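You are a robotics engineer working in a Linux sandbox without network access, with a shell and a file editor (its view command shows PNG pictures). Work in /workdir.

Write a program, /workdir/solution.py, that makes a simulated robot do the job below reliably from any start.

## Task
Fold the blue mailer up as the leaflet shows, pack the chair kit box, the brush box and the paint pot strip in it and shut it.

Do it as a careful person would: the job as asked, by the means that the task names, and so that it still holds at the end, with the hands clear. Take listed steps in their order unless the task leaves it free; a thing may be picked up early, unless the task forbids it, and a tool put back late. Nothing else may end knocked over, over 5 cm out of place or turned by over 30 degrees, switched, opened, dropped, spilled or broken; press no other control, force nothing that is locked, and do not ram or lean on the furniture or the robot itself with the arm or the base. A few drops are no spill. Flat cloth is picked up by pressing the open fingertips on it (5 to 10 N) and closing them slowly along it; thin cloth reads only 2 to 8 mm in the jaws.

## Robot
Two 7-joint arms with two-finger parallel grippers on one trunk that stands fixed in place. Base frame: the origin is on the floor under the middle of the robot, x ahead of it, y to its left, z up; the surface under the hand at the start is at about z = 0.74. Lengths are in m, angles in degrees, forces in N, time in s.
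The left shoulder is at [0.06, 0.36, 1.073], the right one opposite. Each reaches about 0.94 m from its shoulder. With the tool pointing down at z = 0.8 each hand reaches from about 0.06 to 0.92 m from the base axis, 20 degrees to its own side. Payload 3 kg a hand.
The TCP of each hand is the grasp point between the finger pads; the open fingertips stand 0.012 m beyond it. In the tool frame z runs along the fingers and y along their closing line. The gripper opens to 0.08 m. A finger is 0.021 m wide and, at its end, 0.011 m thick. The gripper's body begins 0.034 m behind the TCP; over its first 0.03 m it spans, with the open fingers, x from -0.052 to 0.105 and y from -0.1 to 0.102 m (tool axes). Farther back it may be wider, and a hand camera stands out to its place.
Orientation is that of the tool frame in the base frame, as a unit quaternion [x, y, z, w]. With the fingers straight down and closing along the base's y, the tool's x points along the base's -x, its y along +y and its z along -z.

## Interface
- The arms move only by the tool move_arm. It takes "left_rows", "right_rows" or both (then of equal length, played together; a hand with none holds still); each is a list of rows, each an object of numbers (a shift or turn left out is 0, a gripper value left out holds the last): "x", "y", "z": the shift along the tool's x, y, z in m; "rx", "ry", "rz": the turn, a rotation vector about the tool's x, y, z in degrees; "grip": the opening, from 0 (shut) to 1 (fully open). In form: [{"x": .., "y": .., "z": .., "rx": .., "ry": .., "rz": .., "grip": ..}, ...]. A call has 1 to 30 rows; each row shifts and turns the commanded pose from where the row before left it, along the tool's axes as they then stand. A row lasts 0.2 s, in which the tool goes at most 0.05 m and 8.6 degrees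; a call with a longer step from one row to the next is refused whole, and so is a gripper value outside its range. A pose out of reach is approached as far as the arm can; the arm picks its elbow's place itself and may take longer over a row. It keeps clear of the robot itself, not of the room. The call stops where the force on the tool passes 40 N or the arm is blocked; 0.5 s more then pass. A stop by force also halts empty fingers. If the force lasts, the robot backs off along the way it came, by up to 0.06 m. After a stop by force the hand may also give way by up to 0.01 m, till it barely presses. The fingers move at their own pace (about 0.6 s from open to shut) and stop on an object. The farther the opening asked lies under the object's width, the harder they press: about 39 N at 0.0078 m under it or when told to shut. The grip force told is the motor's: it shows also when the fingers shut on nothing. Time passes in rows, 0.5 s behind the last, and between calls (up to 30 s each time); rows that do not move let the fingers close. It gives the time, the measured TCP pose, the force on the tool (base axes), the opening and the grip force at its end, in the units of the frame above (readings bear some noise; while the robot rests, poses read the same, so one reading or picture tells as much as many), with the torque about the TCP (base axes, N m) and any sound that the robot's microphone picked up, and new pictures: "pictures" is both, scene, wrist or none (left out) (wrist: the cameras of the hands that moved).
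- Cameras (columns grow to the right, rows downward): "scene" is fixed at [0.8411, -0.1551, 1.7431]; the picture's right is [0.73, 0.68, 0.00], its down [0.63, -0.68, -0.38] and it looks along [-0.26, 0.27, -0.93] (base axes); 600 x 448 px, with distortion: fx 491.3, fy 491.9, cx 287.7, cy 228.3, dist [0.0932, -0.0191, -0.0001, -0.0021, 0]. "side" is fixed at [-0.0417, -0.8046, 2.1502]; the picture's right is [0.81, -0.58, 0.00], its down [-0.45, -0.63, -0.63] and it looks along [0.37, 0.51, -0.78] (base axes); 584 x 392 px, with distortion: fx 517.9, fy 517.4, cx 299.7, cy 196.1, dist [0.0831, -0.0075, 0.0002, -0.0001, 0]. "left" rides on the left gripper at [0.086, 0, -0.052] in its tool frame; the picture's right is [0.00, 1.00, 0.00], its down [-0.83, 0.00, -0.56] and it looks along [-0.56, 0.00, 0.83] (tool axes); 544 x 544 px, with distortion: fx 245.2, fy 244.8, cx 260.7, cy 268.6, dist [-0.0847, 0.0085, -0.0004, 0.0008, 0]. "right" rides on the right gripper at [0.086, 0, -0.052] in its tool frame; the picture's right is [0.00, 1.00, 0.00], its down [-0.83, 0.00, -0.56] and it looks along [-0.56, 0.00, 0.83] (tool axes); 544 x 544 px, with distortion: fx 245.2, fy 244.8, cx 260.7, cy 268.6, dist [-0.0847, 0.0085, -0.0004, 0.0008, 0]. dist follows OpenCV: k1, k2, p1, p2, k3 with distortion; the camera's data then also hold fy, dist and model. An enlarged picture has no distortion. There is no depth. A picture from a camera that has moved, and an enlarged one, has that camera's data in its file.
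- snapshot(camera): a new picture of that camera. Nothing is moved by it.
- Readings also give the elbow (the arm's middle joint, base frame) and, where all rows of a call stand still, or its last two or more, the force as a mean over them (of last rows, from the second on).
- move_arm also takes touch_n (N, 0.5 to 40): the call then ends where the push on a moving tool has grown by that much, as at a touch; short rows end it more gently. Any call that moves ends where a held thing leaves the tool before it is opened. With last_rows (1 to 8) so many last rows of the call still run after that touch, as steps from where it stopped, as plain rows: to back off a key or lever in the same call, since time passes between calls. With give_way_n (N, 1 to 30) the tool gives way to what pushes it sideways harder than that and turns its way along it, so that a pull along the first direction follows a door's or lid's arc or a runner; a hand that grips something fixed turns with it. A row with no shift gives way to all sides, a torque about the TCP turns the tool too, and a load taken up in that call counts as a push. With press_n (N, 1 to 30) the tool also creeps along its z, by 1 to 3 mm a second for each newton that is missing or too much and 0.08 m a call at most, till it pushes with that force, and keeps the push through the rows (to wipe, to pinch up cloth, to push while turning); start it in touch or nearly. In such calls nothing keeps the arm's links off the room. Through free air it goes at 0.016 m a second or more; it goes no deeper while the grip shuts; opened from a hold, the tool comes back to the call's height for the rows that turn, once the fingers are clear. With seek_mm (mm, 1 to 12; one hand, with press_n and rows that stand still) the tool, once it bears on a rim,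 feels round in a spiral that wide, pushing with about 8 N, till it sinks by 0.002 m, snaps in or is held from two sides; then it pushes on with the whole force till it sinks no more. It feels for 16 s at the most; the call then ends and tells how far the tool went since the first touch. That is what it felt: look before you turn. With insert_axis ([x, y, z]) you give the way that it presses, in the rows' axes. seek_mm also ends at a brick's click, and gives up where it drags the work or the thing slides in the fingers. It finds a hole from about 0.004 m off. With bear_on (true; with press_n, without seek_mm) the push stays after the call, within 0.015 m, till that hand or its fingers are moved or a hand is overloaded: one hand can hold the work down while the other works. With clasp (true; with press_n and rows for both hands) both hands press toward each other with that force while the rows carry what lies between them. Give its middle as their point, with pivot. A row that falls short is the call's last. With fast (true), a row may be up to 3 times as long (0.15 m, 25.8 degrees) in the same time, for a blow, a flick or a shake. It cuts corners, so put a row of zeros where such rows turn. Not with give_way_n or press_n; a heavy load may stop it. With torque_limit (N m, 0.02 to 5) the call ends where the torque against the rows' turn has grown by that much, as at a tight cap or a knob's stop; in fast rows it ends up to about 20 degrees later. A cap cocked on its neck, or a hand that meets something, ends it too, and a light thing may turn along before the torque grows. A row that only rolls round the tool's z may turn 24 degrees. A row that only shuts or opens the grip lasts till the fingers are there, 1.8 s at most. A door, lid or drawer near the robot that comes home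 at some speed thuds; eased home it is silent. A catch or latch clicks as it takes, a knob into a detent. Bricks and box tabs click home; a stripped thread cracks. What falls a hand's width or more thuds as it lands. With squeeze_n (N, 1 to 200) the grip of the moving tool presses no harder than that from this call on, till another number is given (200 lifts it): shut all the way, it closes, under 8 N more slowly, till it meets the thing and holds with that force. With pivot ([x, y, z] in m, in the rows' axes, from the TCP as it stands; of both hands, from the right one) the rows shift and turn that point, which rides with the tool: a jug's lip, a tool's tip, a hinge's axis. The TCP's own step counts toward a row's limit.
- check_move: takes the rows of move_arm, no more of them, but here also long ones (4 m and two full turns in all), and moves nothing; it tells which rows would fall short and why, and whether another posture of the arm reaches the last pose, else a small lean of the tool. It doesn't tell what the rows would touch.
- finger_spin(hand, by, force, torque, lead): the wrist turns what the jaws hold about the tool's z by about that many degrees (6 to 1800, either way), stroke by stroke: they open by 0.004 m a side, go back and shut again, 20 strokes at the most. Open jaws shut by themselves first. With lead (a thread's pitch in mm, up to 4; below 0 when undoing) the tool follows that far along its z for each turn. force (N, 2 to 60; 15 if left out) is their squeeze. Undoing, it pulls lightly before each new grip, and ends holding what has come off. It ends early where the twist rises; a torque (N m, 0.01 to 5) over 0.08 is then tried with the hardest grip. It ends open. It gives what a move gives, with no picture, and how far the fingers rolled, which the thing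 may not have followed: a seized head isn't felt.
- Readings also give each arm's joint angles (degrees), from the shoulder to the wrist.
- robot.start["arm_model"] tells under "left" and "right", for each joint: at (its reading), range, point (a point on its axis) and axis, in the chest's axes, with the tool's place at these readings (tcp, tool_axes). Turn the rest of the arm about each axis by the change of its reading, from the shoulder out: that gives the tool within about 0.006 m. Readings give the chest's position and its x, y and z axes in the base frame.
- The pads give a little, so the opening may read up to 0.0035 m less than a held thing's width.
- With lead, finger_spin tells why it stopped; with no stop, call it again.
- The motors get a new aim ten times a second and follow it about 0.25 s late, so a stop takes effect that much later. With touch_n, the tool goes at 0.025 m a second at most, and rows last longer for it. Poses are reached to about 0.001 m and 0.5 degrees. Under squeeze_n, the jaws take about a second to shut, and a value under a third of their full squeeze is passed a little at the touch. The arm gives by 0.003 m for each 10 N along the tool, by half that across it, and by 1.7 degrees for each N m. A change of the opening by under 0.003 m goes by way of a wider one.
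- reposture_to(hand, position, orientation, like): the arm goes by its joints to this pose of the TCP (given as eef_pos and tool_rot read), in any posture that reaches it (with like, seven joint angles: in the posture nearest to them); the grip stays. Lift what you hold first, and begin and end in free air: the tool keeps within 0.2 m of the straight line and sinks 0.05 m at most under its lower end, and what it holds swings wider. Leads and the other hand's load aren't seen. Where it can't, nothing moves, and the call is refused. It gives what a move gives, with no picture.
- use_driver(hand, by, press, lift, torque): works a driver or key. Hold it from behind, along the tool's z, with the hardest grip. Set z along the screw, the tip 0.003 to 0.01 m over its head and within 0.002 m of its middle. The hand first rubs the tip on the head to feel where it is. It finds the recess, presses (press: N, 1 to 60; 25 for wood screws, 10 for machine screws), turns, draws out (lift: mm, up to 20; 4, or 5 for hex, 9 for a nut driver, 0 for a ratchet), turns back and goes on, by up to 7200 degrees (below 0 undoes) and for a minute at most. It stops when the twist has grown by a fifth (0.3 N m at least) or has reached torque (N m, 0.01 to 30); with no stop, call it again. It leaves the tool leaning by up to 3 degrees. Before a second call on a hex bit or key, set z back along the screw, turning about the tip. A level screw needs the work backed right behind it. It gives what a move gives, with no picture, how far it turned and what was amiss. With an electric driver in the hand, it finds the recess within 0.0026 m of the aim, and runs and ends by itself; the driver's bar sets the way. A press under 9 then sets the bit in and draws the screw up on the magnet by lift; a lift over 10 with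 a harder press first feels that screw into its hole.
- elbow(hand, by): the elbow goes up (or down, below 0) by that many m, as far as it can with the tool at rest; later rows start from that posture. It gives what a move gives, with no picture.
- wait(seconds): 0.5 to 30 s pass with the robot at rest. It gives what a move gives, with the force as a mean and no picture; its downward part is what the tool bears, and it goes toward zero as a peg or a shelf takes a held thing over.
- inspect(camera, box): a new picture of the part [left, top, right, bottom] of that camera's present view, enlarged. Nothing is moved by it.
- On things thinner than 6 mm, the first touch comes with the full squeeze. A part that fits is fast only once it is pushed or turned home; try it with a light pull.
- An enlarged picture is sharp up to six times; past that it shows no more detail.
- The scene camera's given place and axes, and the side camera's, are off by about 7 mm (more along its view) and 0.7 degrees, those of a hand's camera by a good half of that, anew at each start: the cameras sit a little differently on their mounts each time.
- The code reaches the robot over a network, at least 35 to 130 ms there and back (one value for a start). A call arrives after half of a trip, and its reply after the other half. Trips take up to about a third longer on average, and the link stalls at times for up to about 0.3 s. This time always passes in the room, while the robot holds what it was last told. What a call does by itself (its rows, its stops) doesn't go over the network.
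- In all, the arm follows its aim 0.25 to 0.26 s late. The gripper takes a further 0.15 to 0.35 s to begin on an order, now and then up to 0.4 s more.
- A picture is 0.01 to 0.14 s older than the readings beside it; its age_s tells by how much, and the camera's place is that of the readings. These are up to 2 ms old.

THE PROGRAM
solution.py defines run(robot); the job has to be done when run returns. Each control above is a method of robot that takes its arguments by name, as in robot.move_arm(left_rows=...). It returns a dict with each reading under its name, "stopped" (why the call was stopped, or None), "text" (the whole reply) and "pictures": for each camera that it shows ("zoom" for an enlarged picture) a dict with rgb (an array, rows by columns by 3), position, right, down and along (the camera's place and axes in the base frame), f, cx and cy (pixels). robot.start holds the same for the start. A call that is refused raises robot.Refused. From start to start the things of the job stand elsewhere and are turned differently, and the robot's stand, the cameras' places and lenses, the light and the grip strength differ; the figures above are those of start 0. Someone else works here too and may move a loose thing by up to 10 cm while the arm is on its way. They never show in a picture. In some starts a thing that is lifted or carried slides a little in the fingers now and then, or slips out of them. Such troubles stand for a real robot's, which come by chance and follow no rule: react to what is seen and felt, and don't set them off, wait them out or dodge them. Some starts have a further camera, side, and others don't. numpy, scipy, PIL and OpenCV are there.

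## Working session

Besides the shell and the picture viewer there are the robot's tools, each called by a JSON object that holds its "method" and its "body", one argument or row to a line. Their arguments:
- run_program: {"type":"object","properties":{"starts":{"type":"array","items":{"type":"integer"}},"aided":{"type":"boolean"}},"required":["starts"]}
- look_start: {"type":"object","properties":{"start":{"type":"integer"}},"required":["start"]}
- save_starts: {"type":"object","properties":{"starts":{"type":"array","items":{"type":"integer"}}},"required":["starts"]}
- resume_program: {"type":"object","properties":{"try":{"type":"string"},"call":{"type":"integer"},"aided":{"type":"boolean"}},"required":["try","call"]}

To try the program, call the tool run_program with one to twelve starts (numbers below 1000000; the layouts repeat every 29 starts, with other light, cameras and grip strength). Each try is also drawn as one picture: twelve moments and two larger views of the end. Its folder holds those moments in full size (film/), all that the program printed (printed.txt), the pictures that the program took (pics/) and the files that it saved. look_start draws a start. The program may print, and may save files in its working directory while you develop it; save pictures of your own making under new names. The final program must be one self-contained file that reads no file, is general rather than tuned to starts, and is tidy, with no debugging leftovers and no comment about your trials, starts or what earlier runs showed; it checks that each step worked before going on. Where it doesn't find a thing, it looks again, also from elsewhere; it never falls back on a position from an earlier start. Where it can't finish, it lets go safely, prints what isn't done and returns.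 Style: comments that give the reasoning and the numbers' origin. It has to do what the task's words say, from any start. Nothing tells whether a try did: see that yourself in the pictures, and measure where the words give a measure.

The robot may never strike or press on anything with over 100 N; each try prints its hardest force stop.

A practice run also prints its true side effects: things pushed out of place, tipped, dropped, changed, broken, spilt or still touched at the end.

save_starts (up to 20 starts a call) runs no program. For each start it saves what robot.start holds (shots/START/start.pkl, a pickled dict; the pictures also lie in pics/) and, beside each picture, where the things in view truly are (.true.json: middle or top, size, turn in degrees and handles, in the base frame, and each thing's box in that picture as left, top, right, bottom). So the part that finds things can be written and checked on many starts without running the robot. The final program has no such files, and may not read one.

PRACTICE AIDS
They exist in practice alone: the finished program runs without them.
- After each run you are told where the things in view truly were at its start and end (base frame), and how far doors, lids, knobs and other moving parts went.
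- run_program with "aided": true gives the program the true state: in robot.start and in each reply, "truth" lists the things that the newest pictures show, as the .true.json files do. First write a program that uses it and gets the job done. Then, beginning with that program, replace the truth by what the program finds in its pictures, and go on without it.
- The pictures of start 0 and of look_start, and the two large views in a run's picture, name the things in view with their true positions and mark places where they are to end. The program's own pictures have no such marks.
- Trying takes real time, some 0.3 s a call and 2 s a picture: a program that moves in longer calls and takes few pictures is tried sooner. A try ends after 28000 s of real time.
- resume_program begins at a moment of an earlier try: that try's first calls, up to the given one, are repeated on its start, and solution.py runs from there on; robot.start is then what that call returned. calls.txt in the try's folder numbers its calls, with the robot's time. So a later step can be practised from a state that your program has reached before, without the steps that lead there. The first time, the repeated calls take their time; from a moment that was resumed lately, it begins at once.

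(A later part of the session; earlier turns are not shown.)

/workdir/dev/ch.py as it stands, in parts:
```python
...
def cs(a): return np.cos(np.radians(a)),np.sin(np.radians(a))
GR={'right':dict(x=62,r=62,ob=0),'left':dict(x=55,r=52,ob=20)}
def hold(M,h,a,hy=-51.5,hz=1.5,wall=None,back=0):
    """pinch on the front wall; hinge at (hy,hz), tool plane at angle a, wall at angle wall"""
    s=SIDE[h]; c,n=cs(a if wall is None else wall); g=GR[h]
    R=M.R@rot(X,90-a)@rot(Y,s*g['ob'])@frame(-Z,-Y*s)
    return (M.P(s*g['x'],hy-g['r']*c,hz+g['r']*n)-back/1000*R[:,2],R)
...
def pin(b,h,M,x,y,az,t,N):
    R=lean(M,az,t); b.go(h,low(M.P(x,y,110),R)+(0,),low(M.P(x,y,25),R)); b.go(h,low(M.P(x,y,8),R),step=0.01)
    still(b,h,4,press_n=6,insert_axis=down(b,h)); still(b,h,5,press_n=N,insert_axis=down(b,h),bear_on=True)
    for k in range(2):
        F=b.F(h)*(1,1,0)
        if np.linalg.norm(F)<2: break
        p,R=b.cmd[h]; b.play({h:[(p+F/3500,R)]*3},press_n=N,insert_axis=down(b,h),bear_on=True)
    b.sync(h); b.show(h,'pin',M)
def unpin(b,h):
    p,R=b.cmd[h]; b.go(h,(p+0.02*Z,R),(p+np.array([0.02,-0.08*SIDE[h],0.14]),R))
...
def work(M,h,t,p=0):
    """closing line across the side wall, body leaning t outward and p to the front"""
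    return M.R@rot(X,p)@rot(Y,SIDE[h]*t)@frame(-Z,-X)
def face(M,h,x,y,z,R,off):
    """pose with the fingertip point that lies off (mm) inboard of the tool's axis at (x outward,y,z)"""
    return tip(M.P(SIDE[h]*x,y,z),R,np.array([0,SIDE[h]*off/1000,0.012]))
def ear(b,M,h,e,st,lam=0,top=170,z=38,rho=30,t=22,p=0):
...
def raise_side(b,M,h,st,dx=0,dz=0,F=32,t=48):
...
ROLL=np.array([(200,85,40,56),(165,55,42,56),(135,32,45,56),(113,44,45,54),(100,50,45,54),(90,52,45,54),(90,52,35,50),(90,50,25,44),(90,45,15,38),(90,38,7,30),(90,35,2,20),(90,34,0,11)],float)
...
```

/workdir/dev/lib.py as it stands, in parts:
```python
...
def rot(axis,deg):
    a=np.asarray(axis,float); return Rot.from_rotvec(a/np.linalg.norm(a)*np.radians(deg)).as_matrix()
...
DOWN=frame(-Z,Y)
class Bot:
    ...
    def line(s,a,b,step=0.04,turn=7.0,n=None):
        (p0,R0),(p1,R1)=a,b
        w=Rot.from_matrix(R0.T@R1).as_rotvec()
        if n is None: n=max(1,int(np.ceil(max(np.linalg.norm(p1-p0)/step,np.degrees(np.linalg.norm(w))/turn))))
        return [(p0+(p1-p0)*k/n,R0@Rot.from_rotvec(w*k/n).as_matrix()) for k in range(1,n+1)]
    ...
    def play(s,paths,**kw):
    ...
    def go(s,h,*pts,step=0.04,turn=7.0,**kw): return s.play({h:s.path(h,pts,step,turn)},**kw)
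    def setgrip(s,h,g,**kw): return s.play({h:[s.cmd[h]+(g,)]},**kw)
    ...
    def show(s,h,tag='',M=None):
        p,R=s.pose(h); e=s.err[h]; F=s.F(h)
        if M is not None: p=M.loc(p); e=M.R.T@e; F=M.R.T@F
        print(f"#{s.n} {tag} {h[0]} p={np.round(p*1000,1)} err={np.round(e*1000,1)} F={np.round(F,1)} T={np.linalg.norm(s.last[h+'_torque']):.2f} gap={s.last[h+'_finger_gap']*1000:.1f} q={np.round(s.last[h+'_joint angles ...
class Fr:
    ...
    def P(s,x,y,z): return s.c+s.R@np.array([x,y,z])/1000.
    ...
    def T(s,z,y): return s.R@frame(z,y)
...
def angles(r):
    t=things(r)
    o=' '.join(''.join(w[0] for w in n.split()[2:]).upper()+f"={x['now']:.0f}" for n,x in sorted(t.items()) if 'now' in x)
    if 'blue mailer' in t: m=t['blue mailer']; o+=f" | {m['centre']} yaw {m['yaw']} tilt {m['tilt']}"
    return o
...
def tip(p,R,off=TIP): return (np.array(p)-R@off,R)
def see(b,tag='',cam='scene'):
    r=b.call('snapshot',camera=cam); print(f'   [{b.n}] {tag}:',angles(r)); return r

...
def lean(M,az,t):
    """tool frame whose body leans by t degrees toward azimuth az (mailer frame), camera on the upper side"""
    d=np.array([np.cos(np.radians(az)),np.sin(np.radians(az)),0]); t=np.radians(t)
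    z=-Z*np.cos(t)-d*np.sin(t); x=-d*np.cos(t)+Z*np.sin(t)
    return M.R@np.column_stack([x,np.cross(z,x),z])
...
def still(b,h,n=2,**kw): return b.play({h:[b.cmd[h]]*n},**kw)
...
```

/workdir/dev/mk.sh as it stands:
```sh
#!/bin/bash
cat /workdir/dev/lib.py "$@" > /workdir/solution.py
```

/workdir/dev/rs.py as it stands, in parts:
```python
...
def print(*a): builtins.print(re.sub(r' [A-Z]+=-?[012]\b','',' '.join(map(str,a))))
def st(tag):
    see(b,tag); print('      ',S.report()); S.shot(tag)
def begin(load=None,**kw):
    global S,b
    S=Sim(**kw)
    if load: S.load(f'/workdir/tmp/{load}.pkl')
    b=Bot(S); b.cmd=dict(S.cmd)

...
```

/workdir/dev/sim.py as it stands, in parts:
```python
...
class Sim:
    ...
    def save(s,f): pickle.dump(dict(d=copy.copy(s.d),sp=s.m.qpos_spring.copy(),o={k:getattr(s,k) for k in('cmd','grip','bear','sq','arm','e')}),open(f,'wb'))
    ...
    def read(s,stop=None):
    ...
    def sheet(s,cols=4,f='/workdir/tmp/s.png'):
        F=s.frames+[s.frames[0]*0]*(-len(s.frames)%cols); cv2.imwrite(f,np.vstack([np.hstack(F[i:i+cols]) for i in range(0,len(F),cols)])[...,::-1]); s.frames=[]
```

```bash
cd /workdir; for r in 030 031; do echo == $r; sed -E 's/ [A-Z]+=-?[01]( |$)/ /g; s/ [A-Z]+=-?[01]( |$)/ /g; s/ q=\[.*//' runs/${r}_start25/log.txt | cut -c1-170 | grep -v drag | tail -42; done
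```

```text
== 030
#5 down r p=[-0.3 -0.4 15. ] err=[0. 0. 0.] F=[1.3 0.7 3.8] T=0.04 gap=79.8
#11 down r p=[ 1.  -0.3 15.1] err=[0. 0. 0.] F=[2.3 0.8 5.1] T=0.04 gap=80.0
#17 down r p=[ 0.2 -1.1 15. ] err=[0. 0. 0.] F=[-0.2 -1.2  5.3] T=0.08 gap=80.1
#23 down r p=[-2.4 -0.2 14.9] err=[0. 0. 0.] F=[-1.2 -0.7  5.9] T=0.06 gap=79.8
#31 pin l p=[ -8.2 102.8  17.3] err=[0. 0. 0.] F=[-1.  -0.7 22.8] T=0.16 gap=0.0
#35 pinch r p=[ 61.5 -88.6  31.8] err=[-0.5  1.2 -1.8] F=[-1.4  4.3  1.3] T=0.46 gap=5.1
   [36] pinch: BW=3 FW=31 RBE=0 RWT=0 | [0.517, 0.069, 0.744] yaw -92.0 tilt 3
   right hand out of reach, approached as far as the arm can: row 13 (row 13: the arm would meet the other arm; short by 0.006 m and 1.0 degrees)
#37 page r p=[ 61.4 -48.  117.2] err=[-0.6 -5.8 -8.5] F=[ 2.8 -0.9 -3.8] T=0.16 gap=2.9
   [38] page: BW=39 FW=10 L=6 ROW=0 | [0.531, 0.069, 0.784] yaw -92.0 tilt 44
   [41] unpinned: BW=23 FW=29 LOW=0 ROW=0 | [0.514, 0.07, 0.764] yaw -92.0 tilt 24
   [43] out: BW=23 FW=30 RBE=0 RWT=0 | [0.322, 0.019, 0.762] yaw -90.0 tilt 23
#49 pin l p=[-24.1 193.8  17.3] err=[0. 0. 0.] F=[ 2.1 -0.2 21.5] T=0.10 gap=0.0
   [50] pinned: BW=23 FW=30 RFE=0 RWT=0 | [0.322, 0.019, 0.763] yaw -90.0 tilt 23
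  SHORT right [-0.0093 -0.0007 -0.0076] 
#51 link r p=[ 62.7 -51.1  77.7] err=[0. 0. 0.] F=[ 3.2 -7.4  3.2] T=0.19 gap=2.7
#51  l p=[-24.1 194.   17.3] err=[0.  0.2 0. ] F=[ 1.3 -1.  24.9] T=0.11 gap=0.0
   [52] fold 0.35: BW=65 FW=15 L=-25 ROW=0 | [0.337, 0.019, 0.747] yaw -89.0 tilt 41
#53 link r p=[62.1  8.6 82.1] err=[0.1 0.8 0.8] F=[ 1.3 -4.2  2.5] T=0.30 gap=2.7
#53  l p=[-24.1 194.   17.3] err=[0.  0.2 0. ] F=[ 0.8 -0.1 24.3] T=0.14 gap=0.0
   [54] fold 0.7: BW=120 FW=-13 L=-52 ROW=0 | [0.376, 0.019, 0.736] yaw -90.0 tilt 68
#55 link r p=[61.9 33.6 81.9] err=[-0.1 -0.3  2.1] F=[ 1.2 -7.4  5.7] T=0.40 gap=2.8
#55  l p=[-24.1 194.   17.3] err=[0.  0.2 0. ] F=[ 1.3  0.5 24.3] T=0.11 gap=0.0
   [56] fold 0.85: BW=138 FW=-22 LBE=-3 L=-60 RBE=-3 ROW=-2 | [0.393, 0.019, 0.733] yaw -90.0 tilt 78
#57 link r p=[61.2 60.4 82.7] err=[-0.8 -1.2  3.9] F=[  4.8 -12.6  15.6] T=0.38 gap=2.7
#57  l p=[-24.6 195.2  17.3] err=[-0.5  1.4  0. ] F=[ 0.4  0.4 25.7] T=0.16 gap=0.0
   [58] fold 1: BW=146 FW=-39 LBE=-18 L=-52 RBE=-18 RWT=0 | [0.4, 0.019, 0.74] yaw -89.0 tilt 94
   [60] back: BW=95 FW=-6 LBE=-6 L=-35 RBE=-6 RWT=0 | [0.358, 0.019, 0.748] yaw -89.0 tilt 60
   [63] free: BW=95 FW=-6 L=-31 RBE=-6 ROW=-1 | [0.359, 0.019, 0.748] yaw -90.0 tilt 60
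   [65] over: BW=78 FW=-13 L=-24 RBE=-6 ROW=-1 | [0.5, 0.068, 0.814] yaw -90.0 tilt 67
#67 seat r p=[ 64.1 -47.3  55. ] err=[0. 0. 0.] F=[ 0.6 -1.1  2.1] T=0.17 gap=2.7
   [68] down: BW=64 FW=80 L=-25 RBE=-3 ROW=1 | [0.541, 0.066, 0.75] yaw -90.0 tilt 9
  SHORT left [-0.0013  0.     -0.0126] 
  stopped: stopped in row 10 (left hand): the arm was blocked (arm near the other arm)
  stopped: stopped in row 1 (left hand): the arm was blocked (arm near the other arm);
-55 held -48.9 Tz -0.033 free -44.8
== 031
#5 down r p=[-0.4 -0.2 14.9] err=[ 0.1  0.  -4.8] F=[ 1.4 -1.   4.2] T=0.07 gap=79.9
#11 down r p=[-1.   1.3 15. ] err=[ 0.4  0.1 -4.8] F=[ 1.3 -0.6  5.1] T=0.07 gap=79.9
#17 down r p=[-1.8 -1.6 15. ] err=[ 0.1  0.2 -4.3] F=[ 2.1 -1.4  4.4] T=0.10 gap=80.1
#23 down r p=[-0.4  0.1 14.9] err=[-0.   0.1 -4.3] F=[ 1.1 -0.6  5.5] T=0.12 gap=80.1
#32 pin l p=[-29.1 103.3  18. ] err=[-1.3  0.8  6.8] F=[-0.7 -2.1 24.1] T=0.08 gap=0.2
#36 pinch r p=[ 61.5 -99.9  41.8] err=[-0.5 -0.9  0.4] F=[ 2.3 -2.9  2.1] T=0.23 gap=8.3
#37 page r p=[ 61.1 -49.9 132.1] err=[-0.9 -0.8 -3.4] F=[ 3.6 -1.8 -4.2] T=0.16 gap=2.5
#45 pin l p=[-23.3 197.9  17.1] err=[-0.2  2.1  6.8] F=[ 1.3 -1.  23.8] T=0.11 gap=0.2
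#46 link r p=[ 62.7 -59.1  77.3] err=[ 0.7 -2.6 -0.5] F=[ 0.2 -6.   2.8] T=0.17 gap=2.8
#46  l p=[-23.2 198.3  17.1] err=[-0.2  2.1  6.8] F=[ 1.3 -0.4 25.7] T=0.12 gap=0.2
#47 link r p=[ 63.  -18.1  66.4] err=[ 1.  -1.9 -0.7] F=[ 0.6 -4.1  2.5] T=0.19 gap=2.8
#47  l p=[-23.2 198.3  17.1] err=[-0.2  2.1  6.8] F=[ 1.4  0.4 26. ] T=0.15 gap=0.2
#48 link r p=[62.9  3.4 66.6] err=[ 0.9 -1.8 -0.6] F=[ 0.8 -3.8  2. ] T=0.28 gap=2.8
#48  l p=[-23.3 198.3  17.1] err=[-0.2  2.1  6.8] F=[ 1.1 -1.3 24.8] T=0.14 gap=0.2
#49 link r p=[63.2 23.1 68.9] err=[ 1.2 -4.7 -1.7] F=[  3.3 -11.3   5.4] T=0.53 gap=3.6
#49  l p=[-23.3 198.5  17.1] err=[-0.2  2.1  6.8] F=[ 0.7 -0.3 24.3] T=0.11 gap=0.2
   [50] fold 1: BW=140 FW=10 LBE=-6 L=-87 RBE=-5 ROW=-2 | [0.406, 0.019, 0.715] yaw -90.0 tilt 53
#56 seat r p=[ 62.7 -49.7  61.3] err=[-0.3 -0.2 -7.7] F=[-0.1 -0.8  1.7] T=0.16 gap=2.8
   [57] down: BW=60 FW=88 L=-37 RLW=0 | [0.541, 0.069, 0.742] yaw -90.0 tilt 0
#58 pivot r p=[ 61.6 -51.9  61.7] err=[-0.4 -0.4  1.4] F=[0.1 0.3 4.7] T=0.27 gap=2.8
   [59] pivot: BW=60 FW=89 L=-38 RLW=0 ROW=3 | [0.537, 0.073, 0.745] yaw -90.0 tilt 3
{'right': {'x': 62, 'r': np.float64(59.80000000000002), 'ob': 30}, 'left': {'x': 55, 'r': 52, 'ob': 20}}
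   [60] : BW=60 FW=89 L=-38 RLW=0 ROW=3 | [0.537, 0.073, 0.745] yaw -90.0 tilt 3
#63 ear l p=[-85.1  35.4  46.8] err=[-2.3  1.   1.8] F=[-0.6 -0.1  1.4] T=0.02 gap=0.2
   [64] ear held: BW=67 FW=89 LBE=118 LOW=0 RWT=0 | [0.538, 0.069, 0.741] yaw -90.0 tilt 0
   [67] ear: FW=89 LBE=61 LOW=0 ROW=0 | [0.537, 0.071, 0.742] yaw -90.0 tilt 0
#70 ear l p=[-83.1 -24.2  44.6] err=[-0.3  0.7 -0.4] F=[-1.3  0.4  0.6] T=0.04 gap=0.2
   [71] ear held: BW=60 FW=89 LBE=60 LFE=139 RBE=-1 | [0.537, 0.07, 0.742] yaw -90.0 tilt 0
   [74] ear: BW=60 FW=89 LBE=60 LFE=71 RBE=-1 | [0.537, 0.071, 0.742] yaw -90.0 tilt 0
   [78] under: BW=59 FW=61 LFE=71 RBE=-1 RWT=0 | [0.544, 0.071, 0.767] yaw -90.0 tilt 29
   [81] lowered: BW=58 FW=88 LBE=60 LFE=71 LIW=17 LOW=9 LWT=15 RWT=0 | [0.54, 0.071, 0.742] yaw -92.0 tilt 1
   [83] rising: BW=58 FW=89 LBE=60 LFE=71 LIW=22 LOW=10 LWT=67 RWT=0 | [0.539, 0.071, 0.742] yaw -91.0 tilt 0
   [85] over: BW=57 FW=89 LBE=64 LFE=71 LIW=21 LOW=12 LWT=101 RWT=0 | [0.538, 0.071, 0.742] yaw -90.0 tilt 0
   stopped in row 5 (left hand): the force on the tool passed its limit at 42 N (the readings are from after the stop); the commanded pose is now the mea
```

```bash
cd /workdir; ls tmp; ls runs/00[3-6]_start25/pics | head -40; cat dev/e13.py | head -30
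```

```text
a.png
b.png
ortho_raw.png
s.png
s1.pkl
s2.pkl
s3.pkl
sc0.png
sc1.png
sc2.png
sc3.png
runs/003_start25/pics:
000_left.json
000_left.png
000_right.json
000_right.png
000_scene.json
000_scene.png
000_side.json
000_side.png
001_zoom.json
001_zoom.png
002_zoom.json
002_zoom.png
003_zoom.json
003_zoom.png
004_zoom.json
004_zoom.png
005_zoom.json
005_zoom.png
006_zoom.json
006_zoom.png
007_zoom.json
007_zoom.png

runs/004_start25/pics:
000_left.json
000_left.png
000_right.json
000_right.png
000_scene.json
000_scene.png
000_side.json
000_side.png
002_left.json
002_left.png
003_zoom.json
003_zoom.png
004_zoom.json
004_zoom.png
005_zoom.json
def run(robot):
    global OB
    b=Bot(robot); out=[]
    for y0 in (0.1,):
      M=Fr([0.52,y0,0.84],-90)
      for h in('right','left'):
        w=OTHER[h]; s=SIDE[w]
        for OB,yy,R in((0,-51,frame(-Z,-Y*s)),(20,-51,frame(-Z,-Y*s)),(35,-51,frame(-Z,-Y*s)),(20,30,frame(-Z,-Y*s)),(0,100,frame(-Z,-X)),(20,100,frame(-Z,-X))):
            R=M.R@R
            b.go(w,(M.P(s*300,yy,60),R)); b.go(h,hold(M,h,90)); b.sync(h)
            r=b.go(w,(M.P(s*(65 if yy<0 else 45),yy,45),R),step=0.01)
            b.show(w,f'OB {OB}',M); b.show(h,'',M); out.append((r['stopped'],r['left_joint angles'],r['right_joint angles']))
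            b.sync(w); b.go(w,(M.P(s*300,yy,60),R))
        b.go(h,(M.P(-s*300,0,60),DOWN))
    pickle.dump(out,open('gap.pkl','wb'))
```

```bash
cd /workdir
cat >> dev/ch.py <<'E'
def lidpt(B,L,v,n=0):
    """(y,z) of the point v along the lid and n off its inner face"""
    c,s=cs(B+L); return 51.5+67.1*cs(B)[0]+v*c-n*s,1.5+67.1*cs(B)[1]+v*s+n*c
def lift_lid(b,M,h,st,L=-35,t=62,top=100):
    R=lean(M,90-90*SIDE[h],t)
    def at(B,x=108,n=-20): return tip(M.P(SIDE[h]*x,*lidpt(B,L,52,n)),R)
    b.go(h,tip(M.P(SIDE[h]*200,60,140),R)+(0,),at(45,180),at(45),step=0.03); st('under wing')
    b.play({h:[at(B) for B in np.linspace(50,top,12)]}); b.show(h,'lifted',M); st('lifted')
    return at
E
python3 dev/rs.py <<'E'
begin('s3'); print(angles(S.read())); b.show('left','',Fr([0.537,0.07,0.74],-90)); b.show('right','',Fr([0.537,0.07,0.74],-90))
begin('s2'); print(angles(S.read()))
GR['right'].update(r=56,ob=30); M=Fr([0.537,0.07,0.74],-90); h='left'
raise_side(b,M,h,lambda t:None)
def at(x,z,t,g): return face(M,h,x,-3,z,work(M,h,t),-g/2)+(g/80,)
b.go(h,at(200,140,40,56),at(*ROLL[0]))
for k in range(len(ROLL)-2):
    b.play({h:[at(*(ROLL[k]+(ROLL[k+1]-ROLL[k])*u)) for u in np.linspace(0.25,1,4)]})
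b.go(h,at(90,32,2,20)); st('straddled'); S.save('tmp/s3.pkl')
o='right'
b.play({o:[hold(M,o,a,hz=0.5) for a in np.linspace(86,70,5)]}); b.setgrip(o,0.5); st('released')
p,R=b.cmd[o]; b.go(o,(p-0.07*R[:,2],R))
a=lift_lid(b,M,o,st)
b.setgrip(h,0); st('clamped')
b.go(o,a(80),a(80,190)); st('left')
S.sheet(3)
E
```

```text
BW=55 FW=90 LBE=74 LFE=89 LIW=62 LOW=42 LWT=36 L=-34 | [0.537, 0.0723, 0.7421] yaw -89.8 tilt 1
#0  l p=[-85.2  -3.  121.8] err=[0. 0. 0.] F=[-0. -0.  0.].00 gap=28.0 q=[26, 15, -2, 134, 1, 31, 23]
#0  r p=[ 61.7 -50.5  56.3] err=[0. 0. 0.] F=[ 0.4 -0.   1.3].14 gap=2.8 q=[-9, 41, 44, 133, 5, 3, -71]
BW=46 FW=89 LBE=74 LFE=89 L=-38 | [0.5369, 0.0713, 0.7421] yaw -89.9 tilt 1
   [22] straddled: BW=55 FW=91 LBE=89 LFE=90 LIW=105 LOW=88 LWT=57 L=-35 | [0.5371, 0.0706, 0.7415] yaw -90.0 tilt 0
       LBE/LIW:41 LBE/LOW:1 LBE/LWT:62 LFE/LIW:3 LFE/LOW:3 Ls/LIW:9 Lt/LIW:5 Lt/LOW:9 Rt/FW:27 peak 9 {'low right': 38, 'low left': 15, 'armgap': 30}
   [25] released: BW=55 FW=69 LBE=89 LFE=89 LIW=107 LOW=89 LWT=56 L=-35 | [0.5369, 0.0699, 0.7415] yaw -90.0 tilt 0
       LBE/LIW:31 LBE/LWT:47 LFE/LIW:3 LFE/LOW:2 Lt/LIW:4 Lt/LOW:9 Rt/FW:27 peak 4 {'armgap': 28, 'low right': 34}
   [29] under wing: BW=56 FW=68 LBE=89 LFE=89 LIW=107 LOW=89 LWT=57 L=-35 | [0.537, 0.0697, 0.7415] yaw -90.0 tilt 0
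       LBE/LIW:18 LBE/LWT:28 LFE/LIW:3 LFE/LOW:2 Lt/LIW:4 Lt/LOW:4 peak 2 {'armgap': 57, 'lim right j6': -28, 'REACH right': 208, 'lim right j7': -208, 'lim right j2': 99}
#30 lifted r p=[118.9  80.1 111.8] err=[ 0.3  0.2 -0.1] F=[ 1.2  1.1 -1. ].01 gap=-0.0 q=[-55, 99, 77, 114, -67, 34, -209]
   [31] lifted: BW=57 FW=58 LBE=89 LFE=89 LIW=114 LOW=89 LWT=59 L=-23 RLW=12 | [0.5238, 0.061, 0.7637] yaw -98.6 tilt 13
       LBE/LIW:82 LBE/LWT:108 LFE/LIW:6 LFE/LOW:2 LFE/LWT:6 Lt/LIW:8 Lt/LOW:8 Rbody/RLW:2 Rs/RLW:2 Rt/RLW:4 peak 2 {'REACH right': 187, 'lim right j2': 99}
   [33] clamped: BW=57 FW=55 LBE=89 LFE=89 LIW=117 LOW=89 LWT=58 L=-35 RLW=24 | [0.5357, 0.0663, 0.7435] yaw -90.0 tilt 1
       LBE/LIW:269 LBE/LOW:4 LBE/LWT:346 LFE/LIW:329 LFE/LOW:3 LFE/LWT:353 Lt/LIW:53 Lt/LOW:52 Rt/RLW:6 peak 5 {'REACH right': 107, 'lim right j2': 99}
   [35] left: BW=58 FW=55 LBE=89 LFE=90 LIW=121 LOW=90 LWT=56 L=-40 RLW=22 | [0.5349, 0.0653, 0.7425] yaw -90.0 tilt 1
       LBE/LIW:65 LBE/LOW:0 LBE/LWT:85 LFE/LIW:320 LFE/LWT:378 Lt/LIW:33 Lt/LOW:31 Rt/RLW:1 peak 2 {'REACH right': 155, 'lim right j2': 99}
```

```bash
cd /workdir; python3 - <<'E'
s=open('dev/ch.py').read()
s=s.replace("b.go(h,tip(M.P(SIDE[h]*200,60,140),R)+(0,),at(45,180),at(45),step=0.03)","b.go(h,(M.P(SIDE[h]*230,-30,170),DOWN,0),tip(M.P(SIDE[h]*200,100,140),R),at(45,180),at(45),step=0.03)")
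open('dev/ch.py','w').write(s)
E
cat > dev/e17.py <<'E'
def run(robot):
    b=Bot(robot); E=0.452
    def st(tag): see(b,tag,'side')
    GR['right'].update(r=59.8,ob=30); M=Fr([0.538,0.069,0.74],-90); h='left'; o='right'
    w3(b,M,st)
def w3(b,M,st):
    h='left'; o='right'
    def at(x,z,t,g): return face(M,h,x,-3,z,work(M,h,t),-g/2)+(g/80,)
    st('start'); b.show(h,'',M)
    b.go(h,at(90,38,5,34),step=0.003,turn=2); st('loose')
    b.play({o:[hold(M,o,a,hz=0.5) for a in np.linspace(86,70,5)]}); b.setgrip(o,0.5); st('released')
    p,R=b.cmd[o]; b.go(o,(p-0.07*R[:,2],R))
    a=lift_lid(b,M,o,st)
    b.go(h,at(90,32,2,20),step=0.003,turn=2); st('a')
    b.go(h,at(91,30,0,14),step=0.003,turn=2); b.show(h,'',M); st('b')
    b.setgrip(h,0); st('clamped')
    b.go(o,a(85),a(85,190)); st('left')
    p,R=hold(M,o,90,hy=-61,hz=0.5)
    b.go(o,(M.P(230,-30,170),DOWN,1),(p-0.08*R[:,2],R),(p,R),step=0.03); st('over front')
    b.play({o:[(q[0],q[1],1-k/9) for k,q in enumerate(b.line(b.cmd[o],hold(M,o,90,hz=0.5),n=10))]}); b.show(o,'',M); st('front up')
    b.setgrip(h,0.16); st('relaxed')
    for N in (5,12,20):
        still(b,h,8,press_n=N); b.show(h,'',M); st(N)
    b.setgrip(h,0.35); b.go(h,at(99,110,0,28)); st('rolled')
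    b.setgrip(o,0.5); st('released')
E
python3 dev/rs.py <<'E'
begin('s3'); exec(open('dev/e17.py').read())
GR['right'].update(r=56,ob=30); M=Fr([0.537,0.07,0.74],-90); h='left'
w3(b,M,st)
S.sheet(4)
E
```

```text
   [1] start: BW=55 FW=91 LBE=89 LFE=90 LIW=105 LOW=88 LWT=57 L=-35 | [0.5371, 0.0706, 0.7415] yaw -90.0 tilt 0
        peak 0 
#1  l p=[-80.9  -2.9  45.8] err=[0. 0. 0.] F=[-5.1  0.6  5.1].07 gap=21.2 q=[27, 26, -3, 133, 9, 20, 17]
   [3] loose: BW=55 FW=91 LBE=91 LFE=90 LIW=86 LOW=89 LWT=56 L=-34 | [0.5371, 0.071, 0.7419] yaw -89.9 tilt 0
       LBE/LIW:5 LBE/LOW:4 LBE/LWT:5 Lt/LIW:2 Lt/LOW:5 Rt/FW:26 peak 7 {'armgap': 28, 'low right': 38}
   [6] released: BW=56 FW=56 LBE=87 LFE=87 LIW=86 LOW=86 LWT=57 L=-35 | [0.5386, 0.0681, 0.7415] yaw -89.2 tilt 0
       LBE/LIW:4 LBE/LOW:3 LBE/LWT:2 LFE/LIW:2 LFE/LOW:2 Lt/LIW:2 Lt/LOW:4 Rt/FW:26 peak 4 {'armgap': 26, 'low right': 35, 'lim right j6': -27}
   [10] under wing: BW=56 FW=55 LBE=87 LFE=87 LIW=86 LOW=86 LWT=57 L=-35 | [0.5384, 0.0681, 0.7415] yaw -89.2 tilt 0
       LBE/LIW:2 LBE/LOW:2 LFE/LIW:1 LFE/LOW:1 Lt/LIW:1 Lt/LOW:1 peak 2 {'armgap': 52, 'low right': 37}
#11 lifted r p=[118.7  80.  111.8] err=[ 0.1  0.1 -0.1] F=[ 0.6  0.3 -0.5].02 gap=-0.0 q=[-6, 38, 27, 112, 76, 45, 40]
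   [12] lifted: BW=80 FW=54 LBE=89 LFE=88 LIW=90 LOW=87 LWT=58 L=-26 RLW=10 | [0.5313, 0.0629, 0.7528] yaw -93.8 tilt 7
       LBE/LIW:1 LBE/LOW:1 LFE/LIW:4 LFE/LOW:3 LFE/LWT:5 Lt/LIW:3 Lt/LOW:2 Rs/RLW:2 peak 1 
   [14] a: BW=83 FW=54 LBE=89 LFE=89 LIW=110 LOW=89 LWT=54 L=-22 RLW=10 | [0.5366, 0.0648, 0.7514] yaw -90.3 tilt 6
       LBE/LIW:9 LBE/LOW:5 LFE/LIW:119 LFE/LWT:170 Lt/LIW:13 Lt/LOW:12 Rs/RLW:2 Rt/RLW:1 peak 12 
#15  l p=[-83.4  -3.1  45.5] err=[ 0.6 -0.1  3.5] F=[ 3.9 -0.7 11.7].36 gap=17.2 q=[18, 27, 5, 133, -6, 21, 28]
   [16] b: BW=83 FW=54 LBE=89 LFE=90 LIW=116 LOW=89 LWT=55 L=-22 RLW=12 | [0.5368, 0.0671, 0.7502] yaw -90.1 tilt 6
       LBE/LIW:13 LBE/LOW:5 LFE/LIW:226 LFE/LWT:309 Lt/LIW:22 Lt/LOW:23 Rs/RLW:1 Rt/RLW:2 peak 12 
   [18] clamped: BW=83 FW=54 LBE=90 LFE=90 LIW=123 LOW=90 LWT=57 L=-23 RLW=17 | [0.5375, 0.0662, 0.7493] yaw -89.6 tilt 5
       LBE/LIW:14 LBE/LOW:4 LFE/LIW:258 LFE/LWT:436 Lt/LIW:33 Lt/LOW:35 Rs/RLW:3 Rt/RLW:2 peak 12 
   [20] left: BW=83 FW=54 LBE=90 LFE=90 LIW=122 LOW=90 LWT=58 L=-29 | [0.5371, 0.0687, 0.7415] yaw -90.0 tilt 0
       LBE/LIW:33 LBE/LOW:8 LFE/LIW:251 LFE/LWT:452 Lt/LIW:46 Lt/LOW:46 Rs/RLW:4 peak 4 
   [23] over front: BW=83 FW=56 LBE=90 LFE=90 LIW=122 LOW=90 LWT=59 L=-32 | [0.5371, 0.0686, 0.7415] yaw -90.0 tilt 0
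       LBE/LIW:24 LBE/LOW:6 LFE/LIW:266 LFE/LWT:433 Lt/LIW:40 Lt/LOW:39 peak 1 {'armgap': 32, 'low right': 38}
#24  r p=[ 61.3 -51.3  59. ] err=[-0.7  0.2  2.5] F=[-7.9  1.1 11.6].64 gap=11.5 q=[-3, 38, 42, 132, 31, 3, -91]
   [25] front up: BW=80 FW=68 LBE=90 LFE=90 LIW=121 LOW=90 LWT=59 L=-35 | [0.5512, 0.069, 0.7415] yaw -82.4 tilt 0
       LBE/LIW:25 LBE/LOW:7 LFE/LIW:266 LFE/LOW:5 LFE/LWT:338 Lt/LIW:44 Lt/LOW:40 Rt/FW:32 peak 11 {'armgap': 32, 'low right': 38}
   [27] relaxed: BW=80 FW=68 LBE=90 LFE=90 LIW=119 LOW=90 LWT=61 L=-35 | [0.5509, 0.0689, 0.7415] yaw -82.3 tilt 0
       LBE/LIW:4 LBE/LOW:1 LFE/LIW:4 LFE/LOW:2 Lt/LIW:5 Rt/FW:30 peak 9 {'armgap': 33, 'low right': 38}
#28  l p=[-83.3  -2.9  38.5] err=[ 0.7  0.1 -3.5] F=[4.7 0.6 4.9].04 gap=13.2 q=[16, 28, 6, 132, -8, 20, 29]
   [29] 5: BW=80 FW=68 LBE=90 LFE=90 LIW=112 LOW=90 LWT=69 L=-35 | [0.5508, 0.0689, 0.7415] yaw -82.3 tilt 0
       LBE/LIW:3 LBE/LOW:1 LFE/LIW:3 LFE/LOW:1 Lbody/LWT:5 Lt/LIW:5 Rt/FW:31 peak 7 {'armgap': 33, 'low right': 38}Traceback (most recent call last):
  File "/workdir/dev/rs.py", line 27, in <module>
    try: exec(sys.stdin.read())
         ~~~~^^^^^^^^^^^^^^^^^^
  File "<string>", line 3, in <module>
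  File "<string>", line 23, in w3
  File "/workdir/dev/rs.py", line 7, in st
    see(b,tag); print('      ',S.report()); S.shot(tag)
                                            ~~~~~~^^^^^
  File "/workdir/dev/sim.py", line 198, in shot
    for az,el in s.views: s.frames.append(s.draw(az,el,tag))
                                          ~~~~~~^^^^^^^^^^^
  File "/workdir/dev/sim.py", line 215, in draw
    cv2.putText(im,tag,(3,13),0,0.45,(0,0,0),1); cv2.rectangle(im,(0,0),(W-1,H-1),(0,0,0)); return im
    ~~~~~~~~~~~^^^^^^^^^^^^^^^^^^^^^^^^^^^^^^^^
cv2.error: OpenCV(4.12.0) :-1: error: (-5:Bad argument) in function 'putText'
> Overload resolution failed:
>  - Can't convert object to 'str' for 'text'
>  - Can't convert object to 'str' for 'text'
```

```bash
cd /workdir; sed -i 's/S.shot(tag)/S.shot(str(tag))/' dev/rs.py; dev/mk.sh dev/ch.py dev/e17.py
```

```text
(no output)
```

{"method": "resume_program", "body": {
  "try": "034_start25",
  "call": 108,
  "aided": true
}}

```text
start 25: the program crashed; ended at 222 s after 13 calls; force stops 0; side effects: mailer right dust is still touched; mailer left side is still touched; mailer left inner is still touched; picture: runs/037_start25/film.png
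truly, at the start (base frame, m): blue mailer middle [0.596, 0.073, 0.741], turned -99.0 degrees; chair kit box middle [0.525, -0.408, 0.76], turned -6.0 degrees; blue mailer inside top [0.6, 0.073, 0.743], turned -99.0 degrees; brush box middle [0.534, -0.324, 0.76], turned -6.0 degrees; paint pot strip middle [0.542, -0.249, 0.76], turned -6.0 degrees; blue mailer left back ear middle [0.694, 0.167, 0.741], turned to 0.0 degrees (shut 90.0, open 0.0); blue mailer left outer wall middle [0.614, 0.194, 0.741], turned to -0.0 degrees (shut 90.0, open 0.0); blue mailer back wall middle [0.68, 0.061, 0.741], turned to -0.0 degrees (shut 90.0, open 0.0); blue mailer left wall top middle [0.619, 0.231, 0.741], turned to -0.0 degrees (shut 90.0, open 0.0); blue mailer left front ear middle [0.529, 0.192, 0.741], turned to -0.0 degrees (shut 90.0, open 0.0); blue mailer left inner wall middle [0.625, 0.266, 0.741], turned to -0.0 degrees (shut 90.0, open 0.0); blue mailer left lid wing middle [0.777, 0.149, 0.741], turned to 0.0 degrees (shut 90.0, open 0.0); blue mailer front wall middle [0.512, 0.086, 0.741], turned to 0.0 degrees (shut 90.0, open 0.0); blue mailer lid middle [0.762, 0.048, 0.741], turned to -0.0 degrees (shut 90.0, open 0.0); blue mailer right back ear middle [0.662, -0.045, 0.741], turned to 0.0 degrees (shut 90.0, open 0.0); blue mailer right outer wall middle [0.578, -0.047, 0.741], turned to -0.0 degrees (shut 90.0, open 0.0)
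truly, at the end (base frame, m): blue mailer middle [0.516, 0.068, 0.748], turned -97.0 degrees; chair kit box middle [0.525, -0.408, 0.76], turned -6.0 degrees; blue mailer inside top [0.52, 0.068, 0.75], turned -97.0 degrees; brush box middle [0.534, -0.324, 0.76], turned -6.0 degrees; paint pot strip middle [0.542, -0.249, 0.76], turned -6.0 degrees; blue mailer left inner wall middle [0.525, 0.144, 0.782], turned to 104.8 degrees (shut 90.0, open 0.0); blue mailer left outer wall middle [0.526, 0.158, 0.776], turned to 90.0 degrees (shut 90.0, open 0.0); blue mailer right lid wing middle [0.599, -0.036, 0.863], turned to 11.3 degrees (shut 90.0, open 0.0); blue mailer left wall top middle [0.526, 0.157, 0.811], turned to 60.7 degrees (shut 90.0, open 0.0); blue mailer left back ear middle [0.566, 0.15, 0.781], turned to 91.0 degrees (shut 90.0, open 0.0); blue mailer left front ear middle [0.489, 0.158, 0.778], turned to 91.1 degrees (shut 90.0, open 0.0); blue mailer right back ear middle [0.565, -0.044, 0.786], turned to 0.4 degrees (shut 90.0, open 0.0); blue mailer back wall middle [0.578, 0.063, 0.781], turned to 70.7 degrees (shut 90.0, open 0.0); blue mailer front wall middle [0.457, 0.077, 0.779], turned to 76.8 degrees (shut 90.0, open 0.0); blue mailer left lid wing middle [0.627, 0.164, 0.847], turned to 0.2 degrees (shut 90.0, open 0.0); blue mailer lid middle [0.615, 0.064, 0.854], turned to -13.3 degrees (shut 90.0, open 0.0)
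truly, parts that move: blue mailer left back ear turns from 90 (shut) to 0 (open) degrees: 0 at the start, 0 to 91 on the way, 91 at the end; blue mailer left outer wall turns from 90 (shut) to 0 (open) degrees: -0 at the start, -0 to 90 on the way, 90 at the end; blue mailer back wall turns from 90 (shut) to 0 (open) degrees: -0 at the start, -0 to 70.8 on the way, 70.7 at the end; blue mailer left wall top turns from 90 (shut) to 0 (open) degrees: -0 at the start, -0 to 77.3 on the way, 60.7 at the end; blue mailer left front ear turns from 90 (shut) to 0 (open) degrees: -0 at the start, -0 to 91.1 on the way, 91.1 at the end; blue mailer left inner wall turns from 90 (shut) to 0 (open) degrees: -0 at the start, -0 to 104.8 on the way, 104.8 at the end; blue mailer left lid wing turns from 90 (shut) to 0 (open) degrees: 0 at the start, 0 to 0.2 on the way, 0.2 at the end; blue mailer front wall turns from 90 (shut) to 0 (open) degrees: 0 at the start, 0 to 89.7 on the way, 76.8 at the end
Traceback (most recent call last):
  File "solution.py", line 240, in run
    w3(b,M,st)
    ~~^^^^^^^^
  File "solution.py", line 249, in w3
    b.go(h,at(90,32,2,20),step=0.003,turn=2); st('a')
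    ~~~~^^^^^^^^^^^^^^^^^^^^^^^^^^^^^^^^^^^^
  File "solution.py", line 59, in go
    def go(s,h,*pts,step=0.04,turn=7.0,**kw): return s.play({h:s.path(h,pts,step,turn)},**kw)
                                                     ~~~~~~^^^^^^^^^^^^^^^^^^^^^^^^^^^^^^^^^^
  File "solution.py", line 49, in play
    if 'passed its limit' in s.last['stopped'] or 'left the tool' in s.last['stopped']: raise RuntimeError('force stop')
                                                                                        ^^^^^^^^^^^^^^^^^^^^^^^^^^^^^^^^
RuntimeError: force stop
```

```bash
cd /workdir; dev/lg
```

```text
/workdir/runs/037_start25
   [1] start: BW=60 FW=90 LBE=88 LFE=89 LIW=69 LOW=88 LWT=77 RWT=1 | [0.538, 0.068, 0.743] yaw -90.0 tilt 1
#1  l p=[-75.7  -3.4  52.3] err=[0. 0. 0.] F=[-0.1 -0.7  1.1] T=0.04 gap=31.4 q=[39, 26, -13, 132, 32, 22, -2]
   [3] loose: BW=60 FW=90 LBE=88 LFE=89 LIW=66 LOW=87 LWT=77 RWT=1 | [0.538, 0.068, 0.743] yaw -90.0 tilt 1
   [6] released: BW=59 FW=77 LBE=88 LFE=89 LIW=72 LOW=88 LWT=70 | [0.532, 0.069, 0.742] yaw -90.0 tilt 0
   [10] under wing: BW=59 FW=77 LBE=88 LFE=89 LIW=72 LOW=88 LWT=70 L=-39 | [0.53, 0.07, 0.742] yaw -90.0 tilt 0
#11 lifted r p=[119.5  79.5 112.5] err=[ 0.9 -0.5  0.6] F=[2.9 1.  0.3] T=0.12 gap=0.0 q=[24, 35, -8, 112, 91, 61, 38]
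   [12] lifted: BW=71 FW=77 LBE=91 LFE=91 LIW=81 LOW=89 LWT=68 L=-28 RLW=11 | [0.513, 0.066, 0.753] yaw -100.0 tilt 8
   stopped in row 3 (left hand): the held thing left the tool; the commanded pose is now the measured one
```

```bash
cd /workdir
sed -E 's/ [A-Z]+=-?[01]( |$)/ /g; s/ [A-Z]+=-?[01]( |$)/ /g; s/ q=\[.*//' runs/034_start25/log.txt | cut -c1-170;  sed -E 's/ [A-Z]+=-?[01]( |$)/ /g; s/ [A-Z]+=-?[01]( |$)/ /g; s/ q=\[.*//' runs/032_start25/log.txt | cut -c1-170 | head -12; sed -n 50,62p runs/031_start25/calls.txt
```

```text
   [4] under: BW=60 FW=56 LFE=86 RBE=0 ROW=2 | [0.545, 0.071, 0.773] yaw -90.0 tilt 34
    F [0.8 0.5 0.4]
   [7] ramp: BW=60 FW=56 LBE=78 LFE=86 LIW=8 LOW=17 LWT=9 ROW=2 | [0.545, 0.071, 0.773] yaw -90.0 tilt 34
    F [-0.  -0.3 -0.8]
   [10] lowered: BW=60 FW=79 LBE=78 LFE=86 LIW=6 LOW=43 LWT=7 ROW=2 | [0.539, 0.07, 0.746] yaw -90.0 tilt 3
    F [-1.   0.  -1.2]
   [14] upright: BW=60 FW=88 LBE=90 LFE=94 LIW=9 LOW=90 LWT=12 ROW=2 | [0.539, 0.07, 0.745] yaw -90.0 tilt 2
   [16] over: BW=60 FW=90 LBE=89 LFE=90 LIW=38 LOW=90 LWT=72 RWT=1 | [0.539, 0.068, 0.743] yaw -90.0 tilt 1
    F [1.6 0.2 3. ]
   [19] raised: BW=60 FW=89 LFE=86 LIW=20 LOW=49 LWT=43 ROW=0 | [0.538, 0.068, 0.743] yaw -90.0 tilt 1
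    F [-0.3  1.1 -0.7]
   [24] down 1: BW=60 FW=90 LBE=78 LFE=86 LIW=30 LOW=54 LWT=75 RWT=1 | [0.538, 0.067, 0.743] yaw -90.0 tilt 1
   [28] down 4: BW=60 FW=89 LBE=87 LFE=89 LIW=22 LOW=86 LWT=49 RWT=1 | [0.538, 0.068, 0.743] yaw -90.0 tilt 1
   [31] down 6: BW=60 FW=89 LBE=88 LFE=89 LIW=30 LOW=87 LWT=72 RWT=1 | [0.539, 0.068, 0.743] yaw -90.0 tilt 1
   [34] down 8: BW=60 FW=89 LBE=88 LFE=89 LIW=64 LOW=88 LWT=81 RWT=1 | [0.538, 0.068, 0.743] yaw -90.0 tilt 2
#37 squeezed l p=[-84.1  -2.6  46.7] err=[0.4 0.4 0.7] F=[ 1.8 -0.5  3.5] T=0.18 gap=8.9
   [38] squeezed: BW=60 FW=89 LBE=90 LFE=90 LIW=111 LOW=90 LWT=69 RWT=1 | [0.538, 0.069, 0.743] yaw -90.0 tilt 1
   [41] rolled: BW=60 FW=89 LBE=78 LFE=86 LIW=59 LOW=50 LWT=46 RWT=1 | [0.539, 0.069, 0.744] yaw -90.0 tilt 2
   [42] end: BW=60 FW=89 LBE=78 LFE=86 LIW=59 LOW=50 LWT=46 RWT=1 | [0.539, 0.069, 0.744] yaw -90.0 tilt 2
#3 ear l p=[-71.7  51.8  45.9] err=[ 0.5 -0.5  0.9] F=[-1.2 -1.1 -0.3] T=0.05 gap=0.1
   [4] ear held: BW=50 FW=88 LBE=152 LOW=-2 L=-42 ROW=2 | [0.539, 0.07, 0.747] yaw -91.0 tilt 3
   [7] ear: BW=48 FW=88 LBE=78 LOW=-2 ROW=2 | [0.538, 0.07, 0.745] yaw -90.0 tilt 2
#10 ear l p=[-72.4 -34.2  44.1] err=[-0.2  0.4 -0.9] F=[-0.4  0.9  1.1] T=0.04 gap=0.1
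   [11] ear held: BW=48 FW=88 LBE=78 LFE=169 LOW=-2 ROW=2 | [0.537, 0.07, 0.745] yaw -90.0 tilt 2
   [14] ear: BW=48 FW=88 LBE=78 LFE=86 LOW=-2 ROW=2 | [0.537, 0.07, 0.745] yaw -90.0 tilt 2
   [18] under: BW=59 FW=59 LFE=86 RBE=1 ROW=2 | [0.544, 0.068, 0.77] yaw -90.0 tilt 31
   [21] lowered: BW=58 FW=77 LBE=78 LFE=86 LIW=15 LOW=7 LWT=15 RWT=1 | [0.539, 0.067, 0.744] yaw -91.0 tilt 3
   [23] rising: FW=77 LBE=78 LFE=86 LIW=20 LOW=19 LWT=59 RWT=1 | [0.537, 0.067, 0.743] yaw -90.0 tilt 2
   [25] over: BW=58 FW=78 LBE=78 LFE=86 LIW=18 LOW=17 LWT=106 | [0.537, 0.067, 0.743] yaw -90.0 tilt 2
   [27] upright: BW=58 FW=88 LBE=78 LFE=86 LIW=16 LOW=14 LWT=109 RWT=1 | [0.538, 0.067, 0.743] yaw -90.0 tilt 2
   [29] down 7: BW=58 FW=88 LBE=82 LFE=86 LIW=16 LOW=10 LWT=124 RWT=1 | [0.538, 0.067, 0.743] yaw -90.0 tilt 2
50 83.3 s snapshot
51 85.1 s move_arm
52 86.7 s move_arm
53 89.1 s move_arm
54 91.5 s move_arm
55 94.1 s move_arm
56 96.7 s move_arm
57 96.7 s snapshot
58 98.9 s move_arm
59 99.0 s snapshot
60 99.1 s snapshot
61 101.9 s move_arm
62 103.7 s move_arm
```

```bash
cd /workdir; cat >> dev/ch.py <<'E'
def overfold_front(b,M,st,N=20):
    h='right'; pin(b,'left',M,-140,-10,180,30,25)
    b.play({h:[hold(M,h,a,hz=0.5) for a in np.linspace(84,62,4)]}); b.setgrip(h,0.45)
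    p,R=b.cmd[h]; R1=work(M,h,0)
    def at(a,k=0):
        c,s=cs(a); return tip(M.P(42,-51.5-54*c-(1.5+k)*s,1.5+54*s-(1.5+k)*c),R1,np.array([-0.0105,0,0.012]))
    b.go(h,(p-0.05*R[:,2],R),tip(M.P(42,-125,100),R1)+(0,),tip(M.P(42,-125,35),R1)); st('before')
    b.go(h,at(90),step=0.01); b.play({h:[at(a) for a in np.linspace(97,138,7)]}); b.show(h,'138',M); st('138')
    ax=[float(v) for v in R1.T@M.R@np.array([0,0.3,-0.954])]
    for n in N: still(b,h,5,press_n=n,insert_axis=ax); b.show(h,n,M); st(n)
    b.play({h:[at(a) for a in np.linspace(135,90,7)]}); b.go(h,tip(M.P(42,-85,50),R1),tip(M.P(42,-85,100),R1),step=0.015); st('over')
    GR[h].update(r=57,ob=30); p,R=hold(M,h,90,hz=1)
    b.go(h,(p-0.05*R[:,2],R,0.6),(p,R),step=0.02); b.setgrip(h,0); b.show(h,'repinch',M); unpin(b,'left'); st('repinched')
def tuckpose(M,h,B,L,T=0,x=55,u=40,e=None):
    y,z=lidpt(B,L,99.5); c,s=cs(B+L+T)
    return (M.P(SIDE[h]*x,y+u*c,z+u*s),M.R@rot(X,(B+L+T if e is None else e)-90)@M.R.T@lean(M,90-90*SIDE[h],90))
def take_tuck(b,M,h,st,B0,L0,B1=92,L1=-15,T1=15):
    b.go(h,(M.P(SIDE[h]*230,-30,170),DOWN,1),tuckpose(M,h,B0+10,L0+5,x=170,e=60),tuckpose(M,h,B0,L0,x=130,e=60),tuckpose(M,h,B0,L0,e=60),step=0.03); st('at tuck')
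    U=np.linspace(0.1,1,10)
    b.play({h:[tuckpose(M,h,B0+(80-B0)*u,L0+(-25-L0)*u,e=60-5*u)+(1-0.9*u,) for u in U]}); b.setgrip(h,0); b.show(h,'tuck',M); st('tuck pinched')
    b.play({h:[tuckpose(M,h,80+(B1-80)*u,-25+(L1+25)*u,T1*u) for u in U]}); b.show(h,'up',M); st('back up')
def straddle(M,h,x,z,t,g,y=-3): return face(M,h,x,y,z,work(M,h,t),-g/2)+(g/80,)
def roll(b,M,h,st,y=-12):
    at=lambda *a: straddle(M,h,*a,y=y)
    b.go(h,at(200,140,40,56),at(*ROLL[0]))
    for k in range(len(ROLL)-2):
        b.play({h:[at(*(ROLL[k]+(ROLL[k+1]-ROLL[k])*u)) for u in np.linspace(0.25,1,4)]})
        if k in(1,4,6,8): st(f'down {k}')
    b.go(h,at(91,31,0,13),step=0.003,turn=2); b.show(h,'',M); st('closed')
    for N in (5,15):
        still(b,h,8,press_n=N); b.show(h,'',M); st(N)
E
python3 dev/rs.py <<'E'
begin('s1'); M=Fr([0.537,0.07,0.74],-90); GR['right'].update(r=56,ob=30); st('s1')
overfold_front(b,M,st,(12,22)); S.save('tmp/s4.pkl')
S.sheet(4)
E
```

```text
   [1] s1: BW=54 FW=90 L=-35 | [0.5374, 0.0722, 0.7448] yaw -90.2 tilt 2
        peak 0 
#7 pin l p=[-146.   -10.    18.5] err=[-1.4 -0.   6.8] F=[ 1.3 -0.1 25. ].06 gap=-0.0 q=[-5, 31, 19, 133, 62, 23, 42]
   [11] before: BW=54 FW=44 L=-35 | [0.5366, 0.0719, 0.7415] yaw -90.0 tilt 0
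       Lt/LOW:13 RBE/ROW:0 RFE/ROW:2 Rt/FW:27 peak 26 {'low right': 20, 'low left': 29, 'lim right j6': -29, 'REACH right': 40}
#13 138 r p=[ 42.  -22.9  51.9] err=[-0.  -0.1  1.2] F=[-0.3 -2.8  3.3].04 gap=-0.0 q=[48, 34, -8, 116, 8, 30, 35]
   [14] 138: BW=54 FW=136 LFE=-10 L=-35 RFE=-10 | [0.5381, 0.0721, 0.7415] yaw -89.6 tilt 0
       LFE/LOW:23 Lt/LOW:13 RFE/ROW:23 Rt/FW:4 peak 5 {'armgap': 4, 'low left': 30}
#15 12 r p=[ 42.  -18.9  40.6] err=[  0.    4.  -10.2] F=[-0.  -1.   5.8].06 gap=-0.0 q=[44, 36, -3, 115, 4, 30, 38]
   [16] 12: BW=54 FW=149 LFE=-22 L=-35 RFE=-22 | [0.5381, 0.0721, 0.7415] yaw -89.6 tilt 0
       LFE/LOW:24 Lt/LOW:13 RFE/ROW:24 Rt/FW:5 peak 6 {'armgap': 4, 'low left': 30}
#17 22 r p=[ 42.  -10.7  15. ] err=[ -0.    8.  -23.8] F=[-0.  -6.6 16. ].01 gap=-0.0 q=[40, 40, 0, 112, 0, 28, 40]
   [18] 22: BW=54 FW=180 LFE=-46 L=-35 RFE=-46 | [0.5382, 0.0721, 0.7415] yaw -89.6 tilt 0
       LFE/LOW:24 Lt/LOW:13 RFE/ROW:24 Rt/FW:8 peak 6 {'armgap': 4, 'low left': 30}
   [21] over: BW=54 FW=95 LFE=-17 L=-35 RFE=-17 | [0.5381, 0.0721, 0.7415] yaw -89.5 tilt 0
       LFE/LOW:14 Lt/LOW:13 RFE/ROW:15 Rt/FW:2 peak 15 {'armgap': 5, 'low left': 30}
#23 repinch r p=[ 61.9 -51.3  58. ] err=[-0.1  0.2  0. ] F=[-0.3  1.4  0.1].19 gap=2.8 q=[-12, 43, 44, 133, -13, 2, -56]
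   [25] repinched: BW=54 FW=90 LFE=-17 L=-35 RFE=-17 | [0.537, 0.0719, 0.7415] yaw -89.9 tilt 0
       Lt/LOW:13 Rt/FW:27 peak 24 {'armgap': 66, 'low left': 30, 'low right': 40}
```

```bash
cd /workdir; sed -i "s/R1=work(M,h,0)/R1=work(M,h,12)/" dev/ch.py
cat > dev/e18.py <<'E'
def run(robot):
    b=Bot(robot); E=0.452
    def st(tag): see(b,tag,'side')
    GR['right'].update(r=59.8,ob=0); M=Fr([0.540,0.069,0.74],-90); h='left'; o='right'
    overfold_front(b,M,st,(8,14,20))
    ear(b,M,h,1,st,lam=25); ear(b,M,h,-1,st)
    raise_side(b,M,h,st)
E
dev/mk.sh dev/ch.py dev/e18.py
```

```text
(no output)
```

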